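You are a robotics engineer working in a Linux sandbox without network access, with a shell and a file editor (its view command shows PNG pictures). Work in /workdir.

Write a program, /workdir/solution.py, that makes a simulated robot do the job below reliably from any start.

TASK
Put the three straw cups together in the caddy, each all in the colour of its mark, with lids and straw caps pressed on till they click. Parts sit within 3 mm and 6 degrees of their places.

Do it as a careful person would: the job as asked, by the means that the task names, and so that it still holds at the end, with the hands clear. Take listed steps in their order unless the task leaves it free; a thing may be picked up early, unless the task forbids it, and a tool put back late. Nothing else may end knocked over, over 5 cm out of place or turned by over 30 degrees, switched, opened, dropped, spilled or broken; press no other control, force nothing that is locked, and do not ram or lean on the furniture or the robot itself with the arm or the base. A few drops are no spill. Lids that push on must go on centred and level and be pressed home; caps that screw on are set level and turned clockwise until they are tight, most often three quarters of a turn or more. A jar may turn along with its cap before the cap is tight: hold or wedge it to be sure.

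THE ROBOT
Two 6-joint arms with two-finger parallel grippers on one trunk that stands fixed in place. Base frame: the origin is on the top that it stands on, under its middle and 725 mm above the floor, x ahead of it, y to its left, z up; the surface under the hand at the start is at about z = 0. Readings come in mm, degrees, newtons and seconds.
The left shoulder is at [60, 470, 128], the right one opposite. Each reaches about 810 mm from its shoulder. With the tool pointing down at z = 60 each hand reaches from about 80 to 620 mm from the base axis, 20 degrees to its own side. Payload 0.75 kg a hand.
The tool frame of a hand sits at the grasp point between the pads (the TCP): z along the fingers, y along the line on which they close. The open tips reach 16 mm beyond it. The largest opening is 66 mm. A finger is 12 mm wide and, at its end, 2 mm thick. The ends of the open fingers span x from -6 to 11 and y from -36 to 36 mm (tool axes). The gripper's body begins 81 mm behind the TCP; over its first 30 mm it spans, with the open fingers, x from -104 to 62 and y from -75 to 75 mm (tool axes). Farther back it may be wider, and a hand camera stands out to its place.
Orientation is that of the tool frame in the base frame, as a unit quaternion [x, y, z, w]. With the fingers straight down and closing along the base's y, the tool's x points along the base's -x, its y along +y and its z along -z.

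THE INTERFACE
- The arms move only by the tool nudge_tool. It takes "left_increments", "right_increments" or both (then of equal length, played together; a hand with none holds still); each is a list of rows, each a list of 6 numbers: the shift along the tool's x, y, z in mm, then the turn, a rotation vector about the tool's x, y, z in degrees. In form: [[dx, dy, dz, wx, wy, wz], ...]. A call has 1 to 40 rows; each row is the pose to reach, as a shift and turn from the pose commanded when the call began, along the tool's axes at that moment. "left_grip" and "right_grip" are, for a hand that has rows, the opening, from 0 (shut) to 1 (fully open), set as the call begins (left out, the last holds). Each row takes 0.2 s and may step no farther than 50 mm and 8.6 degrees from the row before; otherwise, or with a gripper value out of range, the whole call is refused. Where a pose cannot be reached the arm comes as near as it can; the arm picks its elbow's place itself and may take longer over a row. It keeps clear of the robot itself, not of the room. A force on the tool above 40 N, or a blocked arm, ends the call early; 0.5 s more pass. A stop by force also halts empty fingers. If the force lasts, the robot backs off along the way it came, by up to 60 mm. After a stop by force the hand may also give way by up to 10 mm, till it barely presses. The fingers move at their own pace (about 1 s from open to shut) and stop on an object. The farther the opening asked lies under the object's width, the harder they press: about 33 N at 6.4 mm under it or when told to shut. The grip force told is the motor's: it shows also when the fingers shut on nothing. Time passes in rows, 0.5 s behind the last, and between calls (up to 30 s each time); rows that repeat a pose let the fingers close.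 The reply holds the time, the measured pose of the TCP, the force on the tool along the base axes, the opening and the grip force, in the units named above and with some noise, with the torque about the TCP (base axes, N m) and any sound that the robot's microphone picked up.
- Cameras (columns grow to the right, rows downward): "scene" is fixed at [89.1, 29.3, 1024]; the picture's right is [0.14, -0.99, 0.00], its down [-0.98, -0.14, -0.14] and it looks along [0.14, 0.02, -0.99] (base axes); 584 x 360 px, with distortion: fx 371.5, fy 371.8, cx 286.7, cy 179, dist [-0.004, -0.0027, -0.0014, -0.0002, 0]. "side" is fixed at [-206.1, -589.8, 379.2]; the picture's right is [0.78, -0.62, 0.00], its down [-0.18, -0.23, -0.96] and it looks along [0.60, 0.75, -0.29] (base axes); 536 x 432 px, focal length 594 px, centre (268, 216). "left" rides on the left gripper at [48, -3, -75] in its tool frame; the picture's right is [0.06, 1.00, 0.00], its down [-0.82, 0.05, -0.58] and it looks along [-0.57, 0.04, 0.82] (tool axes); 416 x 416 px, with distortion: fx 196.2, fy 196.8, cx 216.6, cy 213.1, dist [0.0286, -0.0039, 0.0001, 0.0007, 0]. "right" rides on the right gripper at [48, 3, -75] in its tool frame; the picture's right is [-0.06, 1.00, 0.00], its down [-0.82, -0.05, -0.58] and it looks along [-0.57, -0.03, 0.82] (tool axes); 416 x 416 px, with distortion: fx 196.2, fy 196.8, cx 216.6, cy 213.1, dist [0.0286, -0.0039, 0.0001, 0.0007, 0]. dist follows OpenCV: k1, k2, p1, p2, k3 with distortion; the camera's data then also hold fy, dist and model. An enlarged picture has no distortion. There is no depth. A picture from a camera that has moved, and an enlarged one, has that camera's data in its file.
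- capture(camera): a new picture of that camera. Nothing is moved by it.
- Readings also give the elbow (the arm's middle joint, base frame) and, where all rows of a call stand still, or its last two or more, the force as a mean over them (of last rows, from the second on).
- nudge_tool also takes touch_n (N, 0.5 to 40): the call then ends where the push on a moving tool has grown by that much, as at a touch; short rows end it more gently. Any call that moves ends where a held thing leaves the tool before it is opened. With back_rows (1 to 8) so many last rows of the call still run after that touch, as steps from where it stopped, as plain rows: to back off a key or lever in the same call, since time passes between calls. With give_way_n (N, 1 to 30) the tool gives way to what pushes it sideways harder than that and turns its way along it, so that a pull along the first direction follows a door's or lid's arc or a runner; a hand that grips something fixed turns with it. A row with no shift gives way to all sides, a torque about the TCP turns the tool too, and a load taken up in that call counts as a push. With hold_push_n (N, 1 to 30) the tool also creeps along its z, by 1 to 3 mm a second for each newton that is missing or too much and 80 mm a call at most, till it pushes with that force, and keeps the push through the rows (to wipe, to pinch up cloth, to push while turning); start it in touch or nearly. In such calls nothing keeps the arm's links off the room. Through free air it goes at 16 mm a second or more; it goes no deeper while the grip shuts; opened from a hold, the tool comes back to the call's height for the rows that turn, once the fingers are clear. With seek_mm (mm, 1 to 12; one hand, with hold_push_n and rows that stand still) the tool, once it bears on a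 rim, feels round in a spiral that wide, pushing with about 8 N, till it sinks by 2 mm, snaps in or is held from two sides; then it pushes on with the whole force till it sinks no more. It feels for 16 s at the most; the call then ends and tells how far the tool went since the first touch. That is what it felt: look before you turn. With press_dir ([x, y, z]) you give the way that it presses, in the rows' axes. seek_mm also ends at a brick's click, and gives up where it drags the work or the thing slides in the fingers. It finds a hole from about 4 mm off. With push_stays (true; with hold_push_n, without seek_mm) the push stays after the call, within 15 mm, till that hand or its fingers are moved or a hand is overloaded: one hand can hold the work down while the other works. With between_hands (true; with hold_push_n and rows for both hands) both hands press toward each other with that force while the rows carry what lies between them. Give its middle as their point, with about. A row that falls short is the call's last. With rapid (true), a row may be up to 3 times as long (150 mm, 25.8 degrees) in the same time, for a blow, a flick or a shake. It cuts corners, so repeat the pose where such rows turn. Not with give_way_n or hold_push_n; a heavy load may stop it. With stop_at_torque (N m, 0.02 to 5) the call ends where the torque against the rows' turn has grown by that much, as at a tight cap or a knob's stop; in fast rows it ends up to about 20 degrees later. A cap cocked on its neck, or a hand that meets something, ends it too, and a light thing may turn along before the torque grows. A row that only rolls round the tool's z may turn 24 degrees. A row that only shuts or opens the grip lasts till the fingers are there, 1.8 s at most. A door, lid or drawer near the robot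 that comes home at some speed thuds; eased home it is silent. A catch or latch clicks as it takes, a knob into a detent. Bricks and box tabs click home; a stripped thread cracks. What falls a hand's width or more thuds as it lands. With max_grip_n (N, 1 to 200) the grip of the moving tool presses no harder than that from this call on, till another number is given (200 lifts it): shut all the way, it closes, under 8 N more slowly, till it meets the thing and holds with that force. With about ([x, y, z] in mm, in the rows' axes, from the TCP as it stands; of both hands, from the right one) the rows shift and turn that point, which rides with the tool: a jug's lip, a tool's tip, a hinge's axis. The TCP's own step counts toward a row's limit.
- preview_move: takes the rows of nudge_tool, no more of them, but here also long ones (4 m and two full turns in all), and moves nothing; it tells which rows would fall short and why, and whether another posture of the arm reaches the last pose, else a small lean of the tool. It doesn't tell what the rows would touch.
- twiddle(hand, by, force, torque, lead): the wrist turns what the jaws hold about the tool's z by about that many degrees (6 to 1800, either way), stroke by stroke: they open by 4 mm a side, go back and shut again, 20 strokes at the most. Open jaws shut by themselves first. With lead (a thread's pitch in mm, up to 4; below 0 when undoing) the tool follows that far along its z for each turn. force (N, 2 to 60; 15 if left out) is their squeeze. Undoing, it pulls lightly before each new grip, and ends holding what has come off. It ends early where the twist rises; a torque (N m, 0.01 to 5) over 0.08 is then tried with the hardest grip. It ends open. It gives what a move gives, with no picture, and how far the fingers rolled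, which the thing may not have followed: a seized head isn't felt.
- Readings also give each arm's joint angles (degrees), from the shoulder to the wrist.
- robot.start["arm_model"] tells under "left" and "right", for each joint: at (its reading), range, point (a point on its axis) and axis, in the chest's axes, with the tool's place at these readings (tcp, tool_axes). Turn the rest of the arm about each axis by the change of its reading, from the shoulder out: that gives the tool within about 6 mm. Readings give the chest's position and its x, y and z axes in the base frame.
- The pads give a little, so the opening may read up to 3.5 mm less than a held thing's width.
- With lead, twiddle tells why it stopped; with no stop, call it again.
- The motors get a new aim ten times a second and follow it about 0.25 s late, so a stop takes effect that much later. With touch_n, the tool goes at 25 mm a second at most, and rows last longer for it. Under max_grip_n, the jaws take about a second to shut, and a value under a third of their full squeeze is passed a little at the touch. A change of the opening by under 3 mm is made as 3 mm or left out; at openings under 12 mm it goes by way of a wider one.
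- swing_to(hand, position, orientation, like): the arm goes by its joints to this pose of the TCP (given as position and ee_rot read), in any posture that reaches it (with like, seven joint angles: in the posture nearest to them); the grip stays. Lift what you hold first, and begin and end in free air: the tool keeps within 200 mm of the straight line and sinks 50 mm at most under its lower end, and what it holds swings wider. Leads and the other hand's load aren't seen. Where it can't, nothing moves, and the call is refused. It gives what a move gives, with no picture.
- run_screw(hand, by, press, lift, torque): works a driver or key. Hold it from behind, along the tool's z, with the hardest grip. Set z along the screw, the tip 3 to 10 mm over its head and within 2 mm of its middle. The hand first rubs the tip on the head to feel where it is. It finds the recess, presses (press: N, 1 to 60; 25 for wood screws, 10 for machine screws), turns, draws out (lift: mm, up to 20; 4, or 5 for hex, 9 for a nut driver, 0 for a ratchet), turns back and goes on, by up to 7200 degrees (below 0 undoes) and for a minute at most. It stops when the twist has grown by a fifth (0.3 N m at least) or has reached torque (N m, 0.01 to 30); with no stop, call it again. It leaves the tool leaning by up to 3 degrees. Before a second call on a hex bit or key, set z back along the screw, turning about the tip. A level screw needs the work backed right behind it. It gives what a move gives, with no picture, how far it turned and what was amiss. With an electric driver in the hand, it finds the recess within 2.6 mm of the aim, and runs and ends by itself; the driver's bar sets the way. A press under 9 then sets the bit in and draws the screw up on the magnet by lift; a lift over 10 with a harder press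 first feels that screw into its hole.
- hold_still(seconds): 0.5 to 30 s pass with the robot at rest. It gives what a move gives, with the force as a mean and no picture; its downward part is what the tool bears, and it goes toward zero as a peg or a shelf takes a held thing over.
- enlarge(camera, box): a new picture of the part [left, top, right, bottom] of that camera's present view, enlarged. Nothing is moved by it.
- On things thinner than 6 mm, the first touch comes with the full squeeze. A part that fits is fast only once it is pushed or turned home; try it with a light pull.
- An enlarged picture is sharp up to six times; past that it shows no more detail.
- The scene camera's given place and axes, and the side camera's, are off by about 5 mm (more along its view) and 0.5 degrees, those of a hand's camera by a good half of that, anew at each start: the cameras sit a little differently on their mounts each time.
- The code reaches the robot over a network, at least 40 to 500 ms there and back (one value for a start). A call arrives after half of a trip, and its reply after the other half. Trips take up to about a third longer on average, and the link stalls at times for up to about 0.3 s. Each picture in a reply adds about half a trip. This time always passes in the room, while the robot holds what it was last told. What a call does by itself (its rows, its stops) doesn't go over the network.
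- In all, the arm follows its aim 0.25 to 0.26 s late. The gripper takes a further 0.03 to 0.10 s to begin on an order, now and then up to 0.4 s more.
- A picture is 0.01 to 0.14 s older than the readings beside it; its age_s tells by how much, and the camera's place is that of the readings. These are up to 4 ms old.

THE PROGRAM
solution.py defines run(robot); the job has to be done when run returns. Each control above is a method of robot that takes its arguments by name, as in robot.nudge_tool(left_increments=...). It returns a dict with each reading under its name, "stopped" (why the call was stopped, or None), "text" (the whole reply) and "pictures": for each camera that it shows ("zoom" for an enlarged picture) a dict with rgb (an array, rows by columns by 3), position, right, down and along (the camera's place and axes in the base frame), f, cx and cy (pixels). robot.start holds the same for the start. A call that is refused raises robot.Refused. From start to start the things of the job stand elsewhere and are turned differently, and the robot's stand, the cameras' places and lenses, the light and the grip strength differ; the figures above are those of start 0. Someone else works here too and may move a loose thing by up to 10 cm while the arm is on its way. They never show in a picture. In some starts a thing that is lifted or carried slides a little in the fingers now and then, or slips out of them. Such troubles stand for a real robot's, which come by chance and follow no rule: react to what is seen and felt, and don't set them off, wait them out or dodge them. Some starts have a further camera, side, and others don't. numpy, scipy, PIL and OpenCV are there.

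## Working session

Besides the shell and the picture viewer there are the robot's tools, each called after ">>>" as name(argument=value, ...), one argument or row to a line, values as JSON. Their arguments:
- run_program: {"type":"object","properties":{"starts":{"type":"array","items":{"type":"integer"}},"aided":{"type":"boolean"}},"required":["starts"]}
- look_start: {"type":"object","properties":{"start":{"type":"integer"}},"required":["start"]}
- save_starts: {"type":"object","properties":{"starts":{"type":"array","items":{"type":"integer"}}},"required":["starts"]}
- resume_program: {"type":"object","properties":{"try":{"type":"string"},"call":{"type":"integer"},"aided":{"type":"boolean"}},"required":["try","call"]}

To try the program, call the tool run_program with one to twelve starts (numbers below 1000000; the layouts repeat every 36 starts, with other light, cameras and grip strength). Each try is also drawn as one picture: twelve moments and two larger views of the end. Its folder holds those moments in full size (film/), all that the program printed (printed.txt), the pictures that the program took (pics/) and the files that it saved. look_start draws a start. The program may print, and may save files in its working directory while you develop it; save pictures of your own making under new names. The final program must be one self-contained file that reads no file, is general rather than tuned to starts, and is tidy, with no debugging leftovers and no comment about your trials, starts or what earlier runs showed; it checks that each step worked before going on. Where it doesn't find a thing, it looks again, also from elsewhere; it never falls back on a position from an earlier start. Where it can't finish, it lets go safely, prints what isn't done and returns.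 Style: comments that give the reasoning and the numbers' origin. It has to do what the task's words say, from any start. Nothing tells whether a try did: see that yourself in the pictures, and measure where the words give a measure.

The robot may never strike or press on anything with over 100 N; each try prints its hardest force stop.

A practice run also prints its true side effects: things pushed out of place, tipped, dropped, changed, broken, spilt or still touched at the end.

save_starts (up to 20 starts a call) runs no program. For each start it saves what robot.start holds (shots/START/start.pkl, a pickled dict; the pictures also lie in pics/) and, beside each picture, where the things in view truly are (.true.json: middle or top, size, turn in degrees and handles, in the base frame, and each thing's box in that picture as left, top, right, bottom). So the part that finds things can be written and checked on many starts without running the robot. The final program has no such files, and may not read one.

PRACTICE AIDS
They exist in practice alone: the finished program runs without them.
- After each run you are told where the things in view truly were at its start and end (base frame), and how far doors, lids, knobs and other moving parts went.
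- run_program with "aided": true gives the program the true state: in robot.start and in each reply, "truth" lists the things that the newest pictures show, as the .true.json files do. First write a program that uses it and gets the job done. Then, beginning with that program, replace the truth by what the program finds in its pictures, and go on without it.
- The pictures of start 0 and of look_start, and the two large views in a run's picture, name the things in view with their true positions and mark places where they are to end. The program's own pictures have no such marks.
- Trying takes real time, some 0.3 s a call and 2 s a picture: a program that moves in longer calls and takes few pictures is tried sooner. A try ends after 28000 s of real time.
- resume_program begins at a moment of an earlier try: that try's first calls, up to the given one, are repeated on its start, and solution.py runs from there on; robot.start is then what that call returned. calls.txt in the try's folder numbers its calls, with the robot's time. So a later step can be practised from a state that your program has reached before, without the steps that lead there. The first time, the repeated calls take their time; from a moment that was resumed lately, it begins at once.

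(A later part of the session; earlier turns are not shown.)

```bash
cd /workdir && cat src/f_world.py
```

```text
# ---------------------------------------------------------------- what stands where

def information(shift, turn, R=np.eye(3)):
    """Inverse covariance of a step from spreads in mm and degrees along the axes R."""
    A = np.kron(np.eye(2), R)
    return A @ np.diag(1 / np.r_[shift, np.array(turn) * DEG] ** 2) @ A.T


# What is left of a camera's error in one picture once all is calibrated.
VIEW_NOISE = {"scene": information([0.1] * 3, [0.01] * 3), "left": information([0.4] * 3, [0.1] * 3)}
VIEW_NOISE["right"] = VIEW_NOISE["left"]
SCENE_DOUBT = np.r_[[7.0] * 3, [0.6 * DEG] * 3]


class Thing:
    """A shape at a pose. Its place is believed near `expected`, as firmly as `belief` says."""

    def __init__(self, kind, colour, shape, T):
        self.kind, self.colour, self.shape = kind, colour, shape
        self.name = f"{colour} {kind}" if colour else kind
        self.done = self.clicked = False
        self.rest_at(T)

    def expect(self, T, belief):
        self.T, self.expected, self.belief = T, T, belief

    def rest_at(self, T, rise=0.1, lean=0.05):
        """On a support mainly place and heading are open; a straw leans a little in its hole."""
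        lean = max(lean, 1.5) if self.kind == "straw" and T[2, 2] > 0.9 else lean
        turn = lean if self.kind in SHAPES and T[2, 2] > 0.9 else 25
        self.expect(T, information([15, 15, rise], [lean, lean, turn]))

    @property
    def middle(self):
        return apply(self.T, self.shape.middle)

    @property
    def corners(self):
        return apply(self.T, self.shape.corners)

    @property
    def in_holder(self):
        return self.kind == "straw" and self.T[2, 2] > 0.95 and abs(self.T[2, 3] - STRAW_IN_HOLDER) < 2.5


def lying(kind, middle, yaw):
    """Pose of a round part on its side, with its top toward yaw."""
    shape = SHAPES[kind]
    slope = {"beaker": 3.15 / 85.5, "straw": 2.9 / 128, "cap": 0.0}[kind]
    axis = unit(heading(yaw) + slope * UP)
    foot = {"beaker": 26.0, "straw": 4.1, "cap": 8.5}[kind]
    return along(np.r_[middle[:2] - axis[:2] * shape.length / 2, foot], axis)


class Station:
    """The robot, its cameras and the things found so far."""

    def __init__(self, robot):
        self.robot = robot
        self.arms = {side: Arm(self, side) for side in SIDES}
        self.scene_error = np.zeros(6)
        self.things, self.lost = {}, {}
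        self.fixtures = [(MAST, pose())] + [(PLINTH, pose(a.shoulder * [1, 1, 0])) for a in self.arms.values()]
        self.floor = 0.0        # the hands stay above this
        self.clicks = 0
        self.lenses = {name: View(robot.start["pictures"][name], name) for name in ("scene",) + SIDES}
        self.mounts = {side: inv(arm.chain.forward(arm.q)) @ self.lenses[side].given
                       for side, arm in self.arms.items()}

    def call(self, name, **arguments):
        reply = getattr(self.robot, name)(**arguments)
        if "left_position" in reply:
            for arm in self.arms.values():
                arm.read(reply)
        self.clicks += any(text.startswith("heard") and ("snap" in text or "click" in text)
                           for text in reply["text"].splitlines())
        return reply

    def other(self, arm):
        return self.arms["left" if arm.side == "right" else "right"]

    # ---- pictures

    def camera(self, view):
        """Calibrated pose of a view's camera, and its change with all 42 calibration values."""
        A = np.zeros((6, 42))
        if view.camera == "scene":
            A[:, :6] = np.eye(6)
            return moved(view.given, self.scene_error), A
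        first = 6 + 18 * SIDES.index(view.camera)
        T, A[:, first:first + 18] = self.arms[view.camera].camera(view)
        return T, A

    def lens(self, camera, q=None):
        """The camera's whole view as it would be now, or at q, without taking a picture."""
        view = self.lenses[camera]
        if camera != "scene":
            view.q = self.arms[camera].q if q is None else q
            view.given = self.arms[camera].chain.forward(view.q) @ self.mounts[camera]
        view.T = self.camera(view)[0]
        view.arms = {side: (arm.q if side != camera else view.q, arm.width) for side, arm in self.arms.items()}
        return view

    def look(self, camera, points=None, border=12.0):
        """A new picture: the whole view, or enlarged to the points and border mm around them."""
        lens = self.lens(camera)
        if points is None:
            picture = self.call("capture", camera=camera)["pictures"][camera]
        else:
            depth = np.maximum(lens.depth(points), 30)
            uv, pad = lens.project(points), (border * lens.f[0] / depth)[:, None]
            low, high = np.maximum((uv - pad).min(0), 0), np.minimum((uv + pad).max(0), lens.size)
            half = np.minimum(lens.size * max(((high - low) / lens.size).max(), 1 / 6), lens.size) / 2
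            middle = np.clip((low + high) / 2, half, lens.size - half)
            corners = [int(round(v)) for v in np.r_[middle - half, middle + half]]
            picture = self.call("enlarge", camera=camera, box=corners)["pictures"]["zoom"]
        view = View(picture, camera, None if points is None else lens.wood)
        if points is None:
            lens.wood = view.wood
        view.q = self.arms[camera].q if camera != "scene" else None
        view.offset, view.noise = np.zeros(6), VIEW_NOISE[camera]
        view.T = self.camera(view)[0]
        view.arms = {side: (arm.q, arm.width) for side, arm in self.arms.items()}
        return view

    def in_the_way(self, view, without=None):
        """Shape, pose and colour of all that is known to show in a view."""
        found = [(t.shape, t.T, t.colour) for t in self.things.values() if t.name != without]
        found += [(shape, T, None) for shape, T in self.fixtures]
        for side, (q, width) in view.arms.items():
            bodies = self.arms[side].bodies(q, width - 1.5)
            found += [(shape, T, None) for shape, T in (bodies[:2] if side == view.camera else bodies)]
        return found

    def blockers(self, view, thing):
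        """What may hide part of a thing in a view."""
        found = self.in_the_way(view, thing.name)
        if thing.in_holder and "holder" not in self.things:
            found.append((HOLDER, pose(thing.T[:3, 3] * [1, 1, 0]), None))

        def cone(shape, T):
            ray = apply(T, shape.middle) - view.T[:3, 3]
            return unit(ray), np.arcsin(shape.radius / np.linalg.norm(ray)) if shape.radius < np.linalg.norm(ray) else np.pi

        ray, angle = cone(thing.shape, thing.T)
        cones = [cone(shape, T) for shape, T, _ in found]
        return [b for b, (r, a) in zip(found, cones) if np.arccos(np.clip(r @ ray, -1, 1)) < a + angle]

    def edges(self, view, thing, mm):
        """A thing's edges in a view, looked for within mm of where they should be; None out of view."""
        depth = view.depth(thing.middle)
        if depth < 20 or not view.inside(view.project(thing.middle), -thing.shape.radius * view.f[0] / depth):
            return None
        reach = float(np.clip(mm * view.f[0] / depth, 2, 70)) if mm else 0
        edges = Edges(view, thing.shape, thing.T, thing.colour, reach, self.blockers(view, thing))
        edges.reach, edges.thing, edges.tolerance = reach, thing, 0.8 + 0.35 * view.f[0] / depth
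        return edges

    def filled(self, thing, views):
        """The share of a part's body that shows its colour, or None where it is hidden."""
        values = []
        for view in views:
            X = apply(thing.T, thing.shape.core)
            seen = view.inside(view.project(X), 2) & (view.depth(X) > 20)
            for shape, T, _ in self.blockers(view, thing) if seen.any() else ():
                eye = apply(inv(T), view.T[:3, 3])
                seen &= shape.hit(eye, apply(inv(T), X) - eye, 1.5) > 0.995
            values += list(view.sample(view.map(thing.colour), view.project(X)[None])[0, seen])
        return np.mean(values) if len(values) > 3 else None

    # ---- fitting

    def fit(self, things, views, reaches=(4, 2, 1), calibrate=False, noise=None):
        """Least squares over the things' poses, each picture's own error and, if asked, the calibration.

        Returns for each thing how many samples of its outline lie on an edge, and how many should.
        """
        n = 42 + 6 * (len(things) + len(views))
        slots = {id(x): slice(42 + 6 * k, 48 + 6 * k) for k, x in enumerate(list(things) + list(views))}
        doubt = np.r_[SCENE_DOUBT, ARM_DOUBT, ARM_DOUBT]
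        for mm in reaches:
            sightings = [e for e in (self.edges(v, t, mm) for v in views for t in things) if e]
            for _ in range(3):
                H, pull = np.zeros((n, n)), np.zeros(n)
                H[:42, :42] = np.diag(1 / doubt ** 2)
                pull[:42] = -calibrate * np.r_[self.scene_error, self.arms["left"].errors, self.arms["right"].errors] / doubt ** 2
                for thing in things:
                    s = slots[id(thing)]
                    H[s, s], pull[s] = thing.belief, thing.belief @ gap(thing.T, thing.expected)
                chains = {}
                for view in views:
                    s = slots[id(view)]
                    H[s, s] = view.noise if noise is None else noise
                    pull[s] = -H[s, s] @ view.offset
                    chains[id(view)] = np.zeros((6, n))
                    chains[id(view)][:, s] = np.eye(6)
                    if calibrate:
                        chains[id(view)][:, :42] = self.camera(view)[1]
                for e in sightings:
                    h, g = e.normal_form(e.view.T, e.thing.T, max(e.reach / 2, 1.0))
                    A = -carried_to(e.view.T, e.thing.T) @ chains[id(e.view)]
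                    A[:, slots[id(e.thing)]] += np.eye(6)
                    H += A.T @ h @ A
                    pull += A.T @ g
                step = np.linalg.solve(H, pull)
                self.scene_error += step[:6]
                for k, side in enumerate(SIDES):
                    self.arms[side].errors += step[6 + 18 * k:24 + 18 * k]
                for thing in things:
                    thing.T = moved(thing.T, step[slots[id(thing)]])
                for view in views:
                    view.offset = view.offset + step[slots[id(view)]]
                    view.T = moved(self.camera(view)[0], view.offset)
        covariance = np.linalg.inv(H)
        counts = np.zeros((len(things), 2))
        for e in sightings:
            counts[things.index(e.thing)] += e.support(e.view.T, e.thing.T, e.tolerance), e.expected
        for thing, (seen, expected) in zip(things, counts):
            thing.seen, thing.match = seen, seen / (expected + 4)
            thing.covariance = covariance[slots[id(thing)], slots[id(thing)]]
        self.covariance = covariance[:42, :42]

    def fit_alone(self, thing, views, reaches):
        """Fits one thing with the cameras taken as they are."""
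        for mm in reaches:
            sightings = [e for e in (self.edges(v, thing, mm) for v in views) if e]
            for _ in range(3):
                H, pull = thing.belief.copy(), thing.belief @ gap(thing.T, thing.expected)
                for e in sightings:
                    h, g = e.normal_form(e.view.T, thing.T, max(e.reach / 2, 1.0))
                    H, pull = H + h, pull + g
                thing.T = moved(thing.T, np.linalg.solve(H, pull))
        thing.seen = sum(e.support(e.view.T, thing.T, e.tolerance) for e in sightings)
        thing.match = thing.seen / (sum(e.expected for e in sightings) + 8)
        return thing

    # ---- finding

    @staticmethod
    def blobs(view, colour):
        """The pixels of each patch of a colour."""
        mask = (view.map(colour) > 0.5).astype(np.uint8)
        count, labels, stats, _ = cv2.connectedComponentsWithStats(mask)
        for k in range(1, count):
            x, y, w, h, area = stats[k]
            if area >= 10:
                rows, columns = np.nonzero(labels[y:y + h, x:x + w] == k)
                yield np.c_[columns + x, rows + y].astype(float)

    def find_caddy(self, view):
        """Three marks of different colours in a row at the wells' pitch, on a white block."""
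        marks = []
        for colour in COLOURS:
            spots = [(view.on_level(b.mean(0), CADDY_TOP), len(b)) for b in self.blobs(view, colour)]
            marks.append([p for p, area in spots if on_table(p)
                          and 200 < area * (view.depth(p) / view.f[0]) ** 2 < 2500])
        best = None
        for order in ((0, 1, 2), (1, 0, 2), (0, 2, 1)):
            for a, b, c in itertools.product(*(marks[k] for k in order)):
                if abs(np.linalg.norm(c - a) - 2 * WELL_PITCH) > 25 or np.linalg.norm(a + c - 2 * b) > 25:
                    continue
                for way in (1, -1):
                    R = rot(UP * np.arctan2(*(way * (c - a))[1::-1]))
                    caddy = Thing("caddy", None, Caddy([COLOURS[k] for k in order[::way]]),
                                  pose((a + b + c) / 3 - R @ [0, MARK_Y, CADDY_TOP], R))
                    caddy.expect(caddy.T, information([15, 15, 12], [1, 1, 10]))
                    self.fit_alone(caddy, [view], (10, 6, 3))
                    if caddy.match > 0.5 and (best is None or caddy.match > best.match):
                        best = caddy
        return best

    def guesses(self, view, kind, colour, fallen):
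        """Poses in which a part would explain one of the patches of its colour: as it is laid out,
        or as it may come to rest after a fall, on the table or on another thing."""
        if kind == "straw" and not fallen:
            # The holder's wood may be as yellow as a straw, so its free holes are tried as well.
            feet = [t.T[:3, 3] for t in self.things.values() if t.in_holder]
            for a, b in itertools.permutations(feet, 2):
                yield pose(a + unit(b - a) * HOLDER_PITCH * (1 if np.linalg.norm(b - a) > 75 else -1))
        least, most = {"beaker": (1000, 9000), "lid": (700, 5000), "cap": (90, 800), "straw": (50, 2200)}[kind]
        height = {"beaker": 28 if fallen else 44, "lid": 10, "cap": 8.5, "straw": 5.5 if fallen else 90}[kind]
        levels = [(0.0, None)] + [(t.T[2, 3] + TOPS[t.kind], t) for t in self.things.values() if fallen and t.kind in TOPS]
        for blob, (level, bearer) in itertools.product(self.blobs(view, colour), levels):
            p = view.on_level(blob.mean(0), level + height)
            if not on_table(p) or not least < len(blob) * (view.depth(p) / view.f[0]) ** 2 < most:
                continue
            if bearer and bearer.shape.distance(apply(inv(bearer.T), np.r_[p[:2], level - 1])) > 0:
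                continue
            found = []
            if kind == "straw" and fallen:
                X = view.on_level(blob, level + height)
                row = np.linalg.svd(X - p, full_matrices=False)[2][0]
                for way in (row, -row):     # from either end, as the other may be hidden
                    for middle in (p + way * (((X - p) @ way).max() - 70), p + way * (((X - p) @ way).min() + 70)):
                        found.append(lying(kind, middle, np.arctan2(way[1], way[0])))
            elif kind == "straw":
                # Of an upright thing, the top shows farthest from the point below the camera.
                tops = view.on_level(blob, STRAW_IN_HOLDER + STRAW.length - 6)
                far = np.linalg.norm((tops - view.T[:3, 3])[:, :2], axis=1)
                found.append(pose(np.r_[tops[far > far.max() - 11].mean(0)[:2], STRAW_IN_HOLDER]))
            else:
                if kind == "cap" or (kind == "beaker" and fallen):
                    found += [lying(kind, p, yaw) for yaw in np.arange(0, 360, 45 if kind == "cap" else 20) * DEG]
                if kind != "cap" or fallen:
                    found.append(pose(view.on_level(blob.mean(0), level + SHAPES[kind].length / 2) * [1, 1, 0]))
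            yield from (shifted(T, UP * level) for T in found)

    def find(self, kind, colour, views, fallen=False):
        """The best account of a part in these views, or None. Pictures on the leaflets fail
        because their outlines do not fit the part from more than one side."""
        tried, best = [], None
        for view in views:
            for T in self.guesses(view, kind, colour, fallen):
                if any(np.linalg.norm(T[:3, 3] - t[:3, 3]) < 5 and T[:3, 2] @ t[:3, 2] > 0.97 for t in tried):
                    continue
                part = Thing(kind, colour, SHAPES[kind], T)
                if self.overlaps(part) or (self.filled(part, [view]) or 0) < 0.25:
                    continue
                self.fit_alone(part, [view], (6, 3, 1.5))
                if part.match < 0.4 or (self.filled(part, [view]) or 0) < 0.6 or self.overlaps(part):
                    continue
                tried += [T, part.T]
                self.fit_alone(part, views, (2.5, 1.2))
                if part.match > 0.45 and (best is None or part.match > best.match):
                    best = part
        return best

    def overlaps(self, part):
        others = [(t.shape, t.T) for t in self.things.values() if t.name != part.name]
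        others += [f for f in self.fixtures if f[0] is LEAFLET]
        return any(shape.distance(apply(inv(T), part.middle)) < 0 for shape, T in others)

    def table_seen(self, view, X, margin=0):
        """For points on the table: are they in the picture with nothing known in front of them?"""
        seen = view.inside(view.project(X)) & (view.depth(X) > 50)
        for shape, T, _ in self.in_the_way(view):
            eye = apply(inv(T), view.T[:3, 3])
            seen &= shape.hit(eye, apply(inv(T), X) - eye, margin) > 0.999
        return seen

    def find_leaflets(self, views):
        """Leaning sheets: paper all over their face, and bare wood before and beside their foot."""
        masks = []
        for view in views:
            grid = np.stack(np.meshgrid(*(np.arange(0, n, 4) + 1.5 for n in view.size)), -1)
            free = self.table_seen(view, view.on_level(grid.reshape(-1, 2), 0)).reshape(grid.shape[:2])
            free = cv2.resize(cv2.erode(free.astype(np.uint8), np.ones((3, 3))), tuple(view.size)).astype(np.float32)
            masks.append((cv2.blur(1 - view.map("wood"), (3, 3)) * free, free))

        def scores(places, band):
            across, low = np.linspace(band - 210, 210 - band, 13), np.linspace(0.02, 0.25, 5)
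            face = [[134 * u, y, 265 * u] for u in (band / 300, band / 150, 0.3, 0.55) for y in across]
            front = [[-band, y, 0] for y in across]
            beside = [[134 * u, s * (210 + band), 265 * u] for u in low for s in (-1, 1)]
            c, s, means = np.cos(places[:, 2:]), np.sin(places[:, 2:]), []
            for X in map(np.array, (face, front, beside)):
                X = np.stack([places[:, :1] + c * X[:, 0] - s * X[:, 1], places[:, 1:2] + s * X[:, 0] + c * X[:, 1],
                              0 * c + X[:, 2]], -1)
                total, count = np.zeros(X.shape[:2]), np.zeros(X.shape[:2])
                for view, (paper, free) in zip(views, masks):
                    uv = view.project(X)
                    shown = view.inside(uv) & (view.depth(X) > 50)
                    total, count = total + view.sample(paper, uv) * shown, count + view.sample(free, uv) * shown
                # What cannot be seen counts as neither.
                means.append(((total + 0.05) / (count + 0.1)).mean(1))
            return means[0] - (means[1] + means[2]) / 2

        grid = box(np.arange(420, 620, 14), np.arange(-750, 400, 20), np.array([-8, 0, 8]) * DEG)
        values, found = scores(grid, 18), []
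        while values.max() > 0.3 and len(found) < 2:
            fine = grid[np.argmax(values)] + box(range(-15, 16, 3), range(-24, 25, 4), np.arange(-6, 7, 1.5) * DEG)
            x, y, yaw = fine[np.argmax(scores(fine, 5))]
            found.append((LEAFLET, pose([x, y, 0], rot(UP * yaw))))
            values[np.abs(grid[:, 1] - y) < 400] = 0
        return found

    def map_table(self, views):
        """Notes where bare wood was seen. Large dark patches elsewhere, such as a slate with food
        on it, are returned as low boxes."""
        cells = box(np.arange(0, 600, 5), np.arange(-600, 600, 5), [0]).reshape(120, 240, 3)
        wood, dark = np.zeros((2, 120, 240))
        for view in views:
            uv = view.project(cells)
            seen = self.table_seen(view, cells.reshape(-1, 3), 8).reshape(wood.shape)
            seen &= unit(view.T[:3, 3] - cells)[..., 2] > 0.45
            grey = (view.hsv[..., 1] < 0.28) & (view.hsv[..., 2] < 0.6)
            wood += seen * view.sample(view.map("wood"), uv)
            dark += seen * view.sample(grey.astype(np.float32), uv)
        self.unknown = cKDTree(cells[wood <= dark][:, :2])
        patches = cv2.morphologyEx(((dark > 0.5) & (wood < 0.5)).astype(np.uint8), cv2.MORPH_OPEN, np.ones((2, 2)))
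        patches = cv2.morphologyEx(patches, cv2.MORPH_CLOSE, np.ones((9, 9)))       # across the food
        count, labels, stats, _ = cv2.connectedComponentsWithStats(patches)
        found = []
        for k in range(1, count):
            if stats[k, 4] * 25 > 4000:
                corners = cv2.boxPoints(cv2.minAreaRect(cells[labels == k][:, :2].astype(np.float32)))
                found.append((Solid([[(x, y, z) for x, y in corners for z in (0, CLUTTER)]]), pose()))
        return found

    def align(self, view, things, span):
        """First guess for an uncalibrated hand: the turn about the fingertips, within span degrees,
        that lays the known things on their colours."""
        marks = {colour: [] for colour in COLOURS + ("white",)}
        for t in things:
            if t.kind == "caddy":
                for x, colour in zip((-WELL_PITCH, 0, WELL_PITCH), t.shape.marks):
                    marks[colour].append(apply(t.T, ring(7, CADDY_TOP, 12, (x, MARK_Y))))
                marks["white"].append(apply(t.T, box((-118, -41, 41, 118), (-42, -20, 5, 25, 42), (CADDY_TOP,))))
            elif t.kind == "lid":
                marks[t.colour].append(apply(t.T, ring(21, 12, 8)))
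            elif t.kind == "beaker":
                marks[t.colour].append(apply(t.T, np.vstack([ring(18, 20, 4), ring(20, 75, 4)])))
        turns = box(*[np.linspace(-span, span, 11) * DEG] * 3)
        R, tip = Rotation.from_rotvec(turns).as_matrix(), self.arms[view.camera].pose_at(view.q)[:3, 3]
        score = -np.sum(turns ** 2, axis=1) / (span * DEG) ** 2
        for colour, points in marks.items():
            uv = view.project(np.einsum("ni,kij->knj", np.vstack(points) - tip, R) + tip)
            score += (view.sample(cv2.GaussianBlur(view.map(colour), (0, 0), 2), uv) * view.inside(uv)).sum(1)
        best = R[np.argmax(score)]
        turned = pose(tip - best @ tip, best) @ view.T
        view.offset, view.T = gap(self.camera(view)[0], turned), turned


def on_table(p):
    """Within the arms' common reach on the table."""
    return -20 < p[0] < 680 and abs(p[1]) < 580
```

```bash
cd /workdir && cat src/g_plan.py src/h_survey.py
```

```text
# ---------------------------------------------------------------- clearances and paths

def skin(shape):
    """Points all over a shape, close enough that no part of the hand slips between them."""
    if not hasattr(shape, "skin"):
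        spacing = 5.0 if shape.radius < 80 else 8.0 if shape.radius < 140 else 18.0
        points = []
        for cloud in shape.clouds:
            for a, b, c in cloud[ConvexHull(cloud).simplices]:
                n = int(max(np.linalg.norm(b - a), np.linalg.norm(c - a), np.linalg.norm(c - b)) / spacing) + 2
                u, v = np.triu_indices(n + 1)
                points.append(a + np.outer(u / n, b - a) + np.outer(1 - v / n, c - a))
        points = np.vstack(points)
        shape.skin = points[np.unique(np.round(points / spacing), axis=0, return_index=True)[1]]
    return shape.skin


class Room:
    """Everything that one arm has to keep clear of, as points."""

    def __init__(self, station, arm, without=(), other_arm=True, extra=()):
        self.arm, self.floor = arm, station.floor
        bodies = [(t.shape, t.T) for t in station.things.values() if t not in without and t is not arm.held]
        bodies += station.fixtures + (station.other(arm).bodies() if other_arm else []) + list(extra)
        self.points = np.vstack([apply(T, skin(shape)) for shape, T in bodies])
        self.tree = cKDTree(self.points)

    def distance(self, shape, T, far=40.0):
        near = self.tree.query_ball_point(apply(T, shape.middle), shape.radius + far)
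        if not near:
            return far
        X = apply(inv(T), self.points[near])
        X = X[np.all((X > shape.corners.min(0) - far) & (X < shape.corners.max(0) + far), axis=1)]
        return min(far, shape.distance(X).min()) if len(X) else far

    def clearance(self, q, width, carrying=False):
        """The least distance of the hand and forearm from anything. Only on a journey do the table
        under the fingers and the held part count; at work the fingertips may come within 1 mm of it."""
        bodies = self.arm.bodies(q, width)[:4]
        if carrying and self.arm.held:
            bodies.append((self.arm.held.shape, bodies[2][1] @ self.arm.in_hand))
        lowest = [apply(T, shape.corners)[:, 2].min() - self.floor for shape, T in bodies]
        least = min(lowest + [40.0]) if carrying or min(lowest) < 1 else min(lowest[2:] + [40.0])
        for shape, T in bodies:
            if least > -15:
                least = min(least, self.distance(shape, T))
        return least

    def detours(self, start, goal):
        """Corners of joint paths: direct, with the shoulder raised to pass over things, or at random."""
        yield [start, goal]
        lift, fold = np.array([0, -1, 0, 0, 0, 0]) * DEG, np.array([0, -1, 0.6, 0, 0, 0]) * DEG
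        for k in (8, 16, 26, 38):
            yield [start, (start + goal) / 2 + k * lift, goal]
            yield [start, start + k * lift, goal + k * lift, goal]
            yield [start, start + k * fold, goal + k * fold, goal]
        chance = np.random.default_rng(0)
        for _ in range(60):
            offsets = chance.normal(size=(2, 6)) * [8, 10, 14, 10, 14, 0] * DEG + 14 * lift
            yield [start, start + offsets[0], goal + offsets[1], goal]

    def route(self, goal, width):
        """Joint places from here to goal."""
        arm, start = self.arm, self.arm.q
        ends = self.clearance(start, width, True), self.clearance(goal, width, True)
        best = None
        for corners in self.detours(start, goal):
            if min(arm.chain.margin(q) for q in corners[1:]) < 0.5:
                continue
            path = []
            for a, b in zip(corners, corners[1:]):
                swept = max(np.abs(b - a) @ [650, 650, 450, 250, 250, 120] / 45, np.abs(b - a).max() / (7 * DEG))
                n = int(swept) + 2
                path += [a + (b - a) * (k + 1) / n for k in range(n)]
            # A swinging arm strays by a centimetre or two, so 28 mm are wanted except near the ends.
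            spare = np.inf
            for k, q in enumerate(path):
                wanted = min(28, ends[0] - 2 + 3 * k, ends[1] - 2 + 3 * (len(path) - 1 - k))
                spare = min(spare, self.clearance(q, width, True) - wanted)
                if best is not None and spare < best[0]:
                    break
            if spare >= 0:
                return path
            if best is None or spare > best[0]:
                best = spare, path
        if best is None or best[0] < -10:
            raise Trouble(f"no free way for the {arm.side} arm")
        return best[1]


# ---------------------------------------------------------------- grasps

Handling = collections.namedtuple("Handling", "width opening force entry")
Hold = collections.namedtuple("Hold", "cost arm grasp spin")
# Width where it is gripped, opening to pass over it, grip force, and its way from first touch to its seat.
HANDLING = {"beaker": Handling(58.3, 66, 14, CADDY_TOP - WELL_FLOOR), "lid": Handling(18.4, 34, 200, 7),
            "straw": Handling(8, 26, 16, 98), "cap": Handling(17, 32, 200, 10)}
STANDOFF = 40.0     # the hand goes to and from a part along its fingers for this far
HOVER = 14.0        # a part is first looked at this far above its first touch


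def grasps(kind):
    """(cost, tool pose in the part's axes). The fingers close across the part's axis and are pitched
    against it with the camera toward the foot, since the wrist cannot roll the camera to the top."""
    def grasp(pitch, height, x, z):
        R = tool_axes(0, pitch * DEG)
        return pose(UP * height - R @ [x, 0, z], R)

    def on_stub(pitch, foot):
        """With the lowest corner of the fingertips 1 mm above a shoulder at that height."""
        sine = np.sin(pitch * DEG)
        return grasp(pitch, foot + 1 + (6.5 - 4 * sine) * sine, 4 * sine, 16)

    if kind == "beaker":
        return [(abs(p - 15) / 100, grasp(p, 80 - p / 15, 0, 6)) for p in (0, 15, 30, 45, 60, 80)]
    if kind == "lid":
        return [(p / 100, on_stub(p, 11.5)) for p in (0, 15, 30, 42, 52)]
    if kind == "straw":     # under the collar where the fingers can get there, else above it
        return ([(abs(p - 65) / 100, grasp(p, 113, 0, 10)) for p in (55, 65, 80)]
                + [(0.6, grasp(p, 116, 0, 12.5)) for p in (78, 90, -90, -78)]       # for one that lies
                + [(0.5, on_stub(p, 130)) for p in (0, 20, 40)])
    # A cap is taken so deep that the fingertips end 2 mm over the table when it lies on its side.
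    lying_down = [(abs(p - 80) / 100, grasp(p, 10, 0, 16 - (6.5 - 6.5 * abs(np.cos(p * DEG))) / abs(np.sin(p * DEG))))
                  for p in (90, 80, 70, 105, 120, -90, -70, -55)]
    # Out of a tight corner it can also be fetched by its two ends, though not be put on that way.
    by_ends = [(0.3, pose(UP * 10, rot([s * 90 * DEG, 0, 0])) @ pose(-13 * UP)) for s in (1, -1)]
    return lying_down + by_ends + [(0.3, grasp(p, 10, 0, 9)) for p in (0, 25, 45)]


GRASPS = {kind: grasps(kind) for kind in SHAPES}
SPINS = np.arange(0, 360, 12) * DEG


def spun(T, spin):
    """A round part's pose turned about its axis; at 0 its x points down, or ahead if it stands."""
    z = T[:3, 2]
    x = -UP if abs(z[2]) < 0.7 else heading(0)
    x = unit(x - z * (x @ z))
    return pose(T[:3, 3], np.c_[x, np.cross(z, x), z] @ rot(UP * spin))


def best_hold(room, kind, T, grasp, lift):
    """The best way to have a part at T in this grasp, with room to come and go; or None."""
    arm, opening, ranked = room.arm, HANDLING[kind].opening, []
    for spin in SPINS:
        tool = spun(T, spin) @ grasp
        if tool[2, 2] > 0.2:
            continue
        qs = []
        for way in (tool, tool @ pose(-STANDOFF * UP), shifted(tool, UP * lift)):
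            qs.append(arm.solve(way, 3))
            if qs[-1] is None or np.abs(qs[-1] - qs[0]).max() > 35 * DEG:
                break
        else:
            # Near a joint's end or the outstretched arm there is no room left for corrections.
            margin = min(min(arm.chain.margin(q), q[2] / DEG - 20) for q in qs)
            ranked.append((5 / np.clip(margin, 2, 30), spin, qs))
    best = None
    for cost, spin, qs in sorted(ranked, key=lambda r: r[0]):
        if best and cost + 10 / 30 > best.cost:
            break
        free = room.clearance(qs[0], opening)
        if free > 2.5:
            free = min(free, room.clearance(qs[1], opening), room.clearance(qs[2], opening))
        if free > 2.5 and (best is None or cost + 10 / min(free, 30) < best.cost):
            best = Hold(cost + 10 / min(free, 30), arm, grasp, spin)
    return best


# ---------------------------------------------------------------- survey

SURVEY_FLOOR = 140.0    # with the usual clearance on top, a hand passes over any straw that was overlooked
LOOSE_VIEW = information([12] * 3, [5] * 3)     # a picture from a hand that is not calibrated yet


class Survey(Station):
    """Finds the things and calibrates arms and cameras on them."""

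    def travel(self, arm, q, **options):
        if not arm.anchored:
            arm.anchor()
        arm.learned *= 0.6      # what was learned holds only in part for another posture
        try:
            arm.follow(Room(self, arm).route(q, arm.width), **options)
        finally:
            self.carry(arm)

    def carry(self, arm):
        if arm.held:
            arm.held.T = arm.pose @ arm.in_hand

    def park(self, arm):
        """Beside the work and well above it, out of the scene camera's way."""
        side = np.sign(arm.shoulder[1])
        q = arm.solve(pose(arm.shoulder + [230, 50 * side, 190], tool_axes(-12 * DEG * side)))
        if np.abs(q - arm.q).max() > 5 * DEG:
            self.travel(arm, q, rest=0)

    def scene_tiles(self):
        """The work area in overlapping enlarged pictures of about 1 mm a pixel."""
        lens = self.lens("scene")
        uv = lens.project(box(np.linspace(30, 590, 8), np.linspace(-430, 490, 12), (0, 90)))
        uv = np.clip(uv, 0, lens.size)
        low, high, size = uv.min(0), uv.max(0), lens.size / 2.6
        counts = np.ceil((high - low - 0.25 * size) / (0.75 * size)).astype(int)
        views = []
        for middle in itertools.product(*(np.linspace(a + s / 2, b - s / 2, n)
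                                          for a, b, s, n in zip(low, high, size, counts))):
            if np.all(np.abs(uv - middle) < 0.4 * size, axis=1).sum() > 2:
                corners = lens.on_level(np.array([middle - size / 2, middle + size / 2]), 0)
                views.append(self.look("scene", corners, 0))
        return views

    def viewpoints(self, arm, target, count):
        """Postures that show the target above the fingers and differ as much as they can, so that
        the errors of the single joints can be told apart."""
        room, found = Room(self, arm), []
        toward = np.arctan2(*(target - arm.shoulder)[1::-1])
        for yaw, pitch, lean, reach, off in itertools.product(
                range(-150, 151, 25), (-15, 10, 35, 55), (-25, 0, 25), (170, 260), (-20, 20)):
            R = tool_axes(toward + yaw * DEG, pitch * DEG, lean * DEG)
            sight = R @ rot([off * DEG, 0, 0]) @ rot([0, -12 * DEG, 0]) @ UP
            T = pose(target - sight * (reach + 60) - R @ self.mounts[arm.side][:3, 3], R)
            q = arm.solve(T, 12)
            if q is not None and room.clearance(q, FULL_OPENING, True) > 35:
                found.append(q)
        if not found:
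            return []
        spread = np.array(found) * [3, 2, 2, 1.5, 1.5, 0.6]
        chosen = [int(np.argmin(np.linalg.norm(spread - np.median(spread, axis=0), axis=1)))]
        while len(chosen) < min(count, len(found)):
            chosen.append(int(np.argmax(np.linalg.norm(spread[:, None] - spread[chosen], axis=2).min(1))))
        tour = [chosen.pop(0)]
        while chosen:
            tour.append(chosen.pop(int(np.argmin(np.abs(np.array(found)[chosen] - found[tour[-1]]).sum(1)))))
        return [found[k] for k in tour]

    def missing(self):
        return [(kind, colour) for kind in SHAPES for colour in COLOURS if f"{colour} {kind}" not in self.things]

    def search(self, views):
        for kind, colour in self.missing():
            found = [self.find(kind, colour, views)]
            if f"{colour} {kind}" in self.lost and not (found[0] and found[0].match > 0.75):
                found.append(self.find(kind, colour, views, fallen=True))
            part = max(filter(None, found), key=lambda t: t.match, default=None)
            if part:
                DBG('  found', part.name, part.match, part.middle, part.T[:3, 2])
                part.rest_at(part.T)
                self.things[part.name] = part
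        self.place_holder()

    def place_holder(self):
        """The holder lies under the row of straws; those that are left in it tell where it has gone."""
        feet = {t.name: t.T[:3, 3] * [1, 1, 0] for t in self.things.values() if t.in_holder}
        if len(feet) == 3:
            middle = np.mean(list(feet.values()), axis=0)
            row = np.linalg.svd(list(feet.values()) - middle)[2][0]
            T = pose(middle, rot(UP * np.arctan2(row[1], row[0])))
            self.things["holder"] = Thing("holder", None, HOLDER, T)
            self.holes = {name: apply(inv(T), foot) for name, foot in feet.items()}
        elif "holder" in self.lost and "holder" not in self.things:
            holder = self.things["holder"] = self.lost["holder"]
            if feet:
                now, before = np.array(list(feet.values())), apply(holder.T, [self.holes[name] for name in feet])
                R = rot(turn_between(before[-1] - before[0], now[-1] - now[0]))
                holder.T = pose(now.mean(0) - R @ before.mean(0), R) @ holder.T

    def look_around(self, wanted, places):
        """Carries a hand's camera over these places and then over the whole table, and hands each
        picture to `wanted` till that returns True."""
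        for target in list(places) + list(box((110, 400), (0, 300, -300), [0])):
            arms = sorted(self.arms.values(), key=lambda a: np.linalg.norm(a.shoulder - target) + 300 * bool(a.held))
            for arm in arms:
                postures = self.viewpoints(arm, target, 2)
                for q in postures:
                    with contextlib.suppress(Trouble):
                        self.park(self.other(arm))
                        self.travel(arm, q)
                        if wanted(self.look(arm.side)):
                            return
                if postures:
                    break

    def search_around(self, views):
        """Looks for the missing parts from other sides, first where they were last seen."""
        def wanted(view):
            self.search([view] + views)
            return not self.missing()

        if self.missing():
            self.look_around(wanted, [t.middle * [1, 1, 0] for name, t in self.lost.items() if name not in self.things][:2])

    def landmarks(self):
        return [t for t in self.things.values() if t.kind != "holder"]

    def calibrate(self, arm, views):
        """Adds views of the caddy and the parts around it from many postures, and fits the arm to them."""
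        marks, caddy, good = self.landmarks(), self.things["caddy"], 0
        for q in self.viewpoints(arm, caddy.middle, 7):
            try:
                self.travel(arm, q)
            except Trouble:
                continue
            view = self.look(arm.side)
            self.align(view, marks, 7 if good < 2 else 3)
            kept = [(t.T, t.expected, t.belief) for t in marks]
            for t in marks:
                t.expect(t.T, information([0.5] * 3, [0.1] * 3))
            self.fit(marks, [view], (10, 5, 2.5), noise=LOOSE_VIEW)
            DBG('view', arm.side, round(caddy.match, 2), view.offset[:3], view.offset[3:] / DEG)
            for t, (T, expected, belief) in zip(marks, kept):
                t.T, t.expected, t.belief = T, expected, belief
            if caddy.match > 0.5:
                views.append(view)
                good += 1
                if good in (1, 2, 4):
                    self.fit(marks, views, (2,), calibrate=True)
        self.park(arm)
        return good

    def survey(self):
        self.floor = SURVEY_FLOOR
        for arm in self.arms.values():
            self.park(arm)
        whole, tiles = self.look("scene"), self.scene_tiles()
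        found = [c for c in map(self.find_caddy, tiles + [whole]) if c]
        if not found:
            raise Trouble("the caddy was not found")
        caddy = self.things["caddy"] = max(found, key=lambda c: c.seen)
        caddy.rest_at(pose(caddy.T[:3, 3] * [1, 1, 0], rot(UP * np.arctan2(caddy.T[1, 0], caddy.T[0, 0]))))
        self.fit([caddy], tiles, (6, 3, 1.5), calibrate=True)
        self.search(tiles)
        own = list(self.fixtures)
        self.fixtures = own + self.find_leaflets([whole])
        views = list(tiles)
        for arm in self.arms.values():
            self.calibrate(arm, views)
        self.fit(self.landmarks(), views, (2,), calibrate=True)
        whole.T = self.camera(whole)[0]
        wide = [whole] + views[len(tiles):]
        self.fixtures = own
        self.fixtures = own + self.find_leaflets(wide)
        for t in self.landmarks():
            if t.match < 0.4 and t is not caddy:
                del self.things[t.name]
        self.search(views)
        self.fit(self.landmarks(), views, (1.5, 1), calibrate=True)
        self.place_holder()
        self.fixtures += self.map_table(wide)
        self.search_around([])
        self.floor = 0.0
        return views
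```

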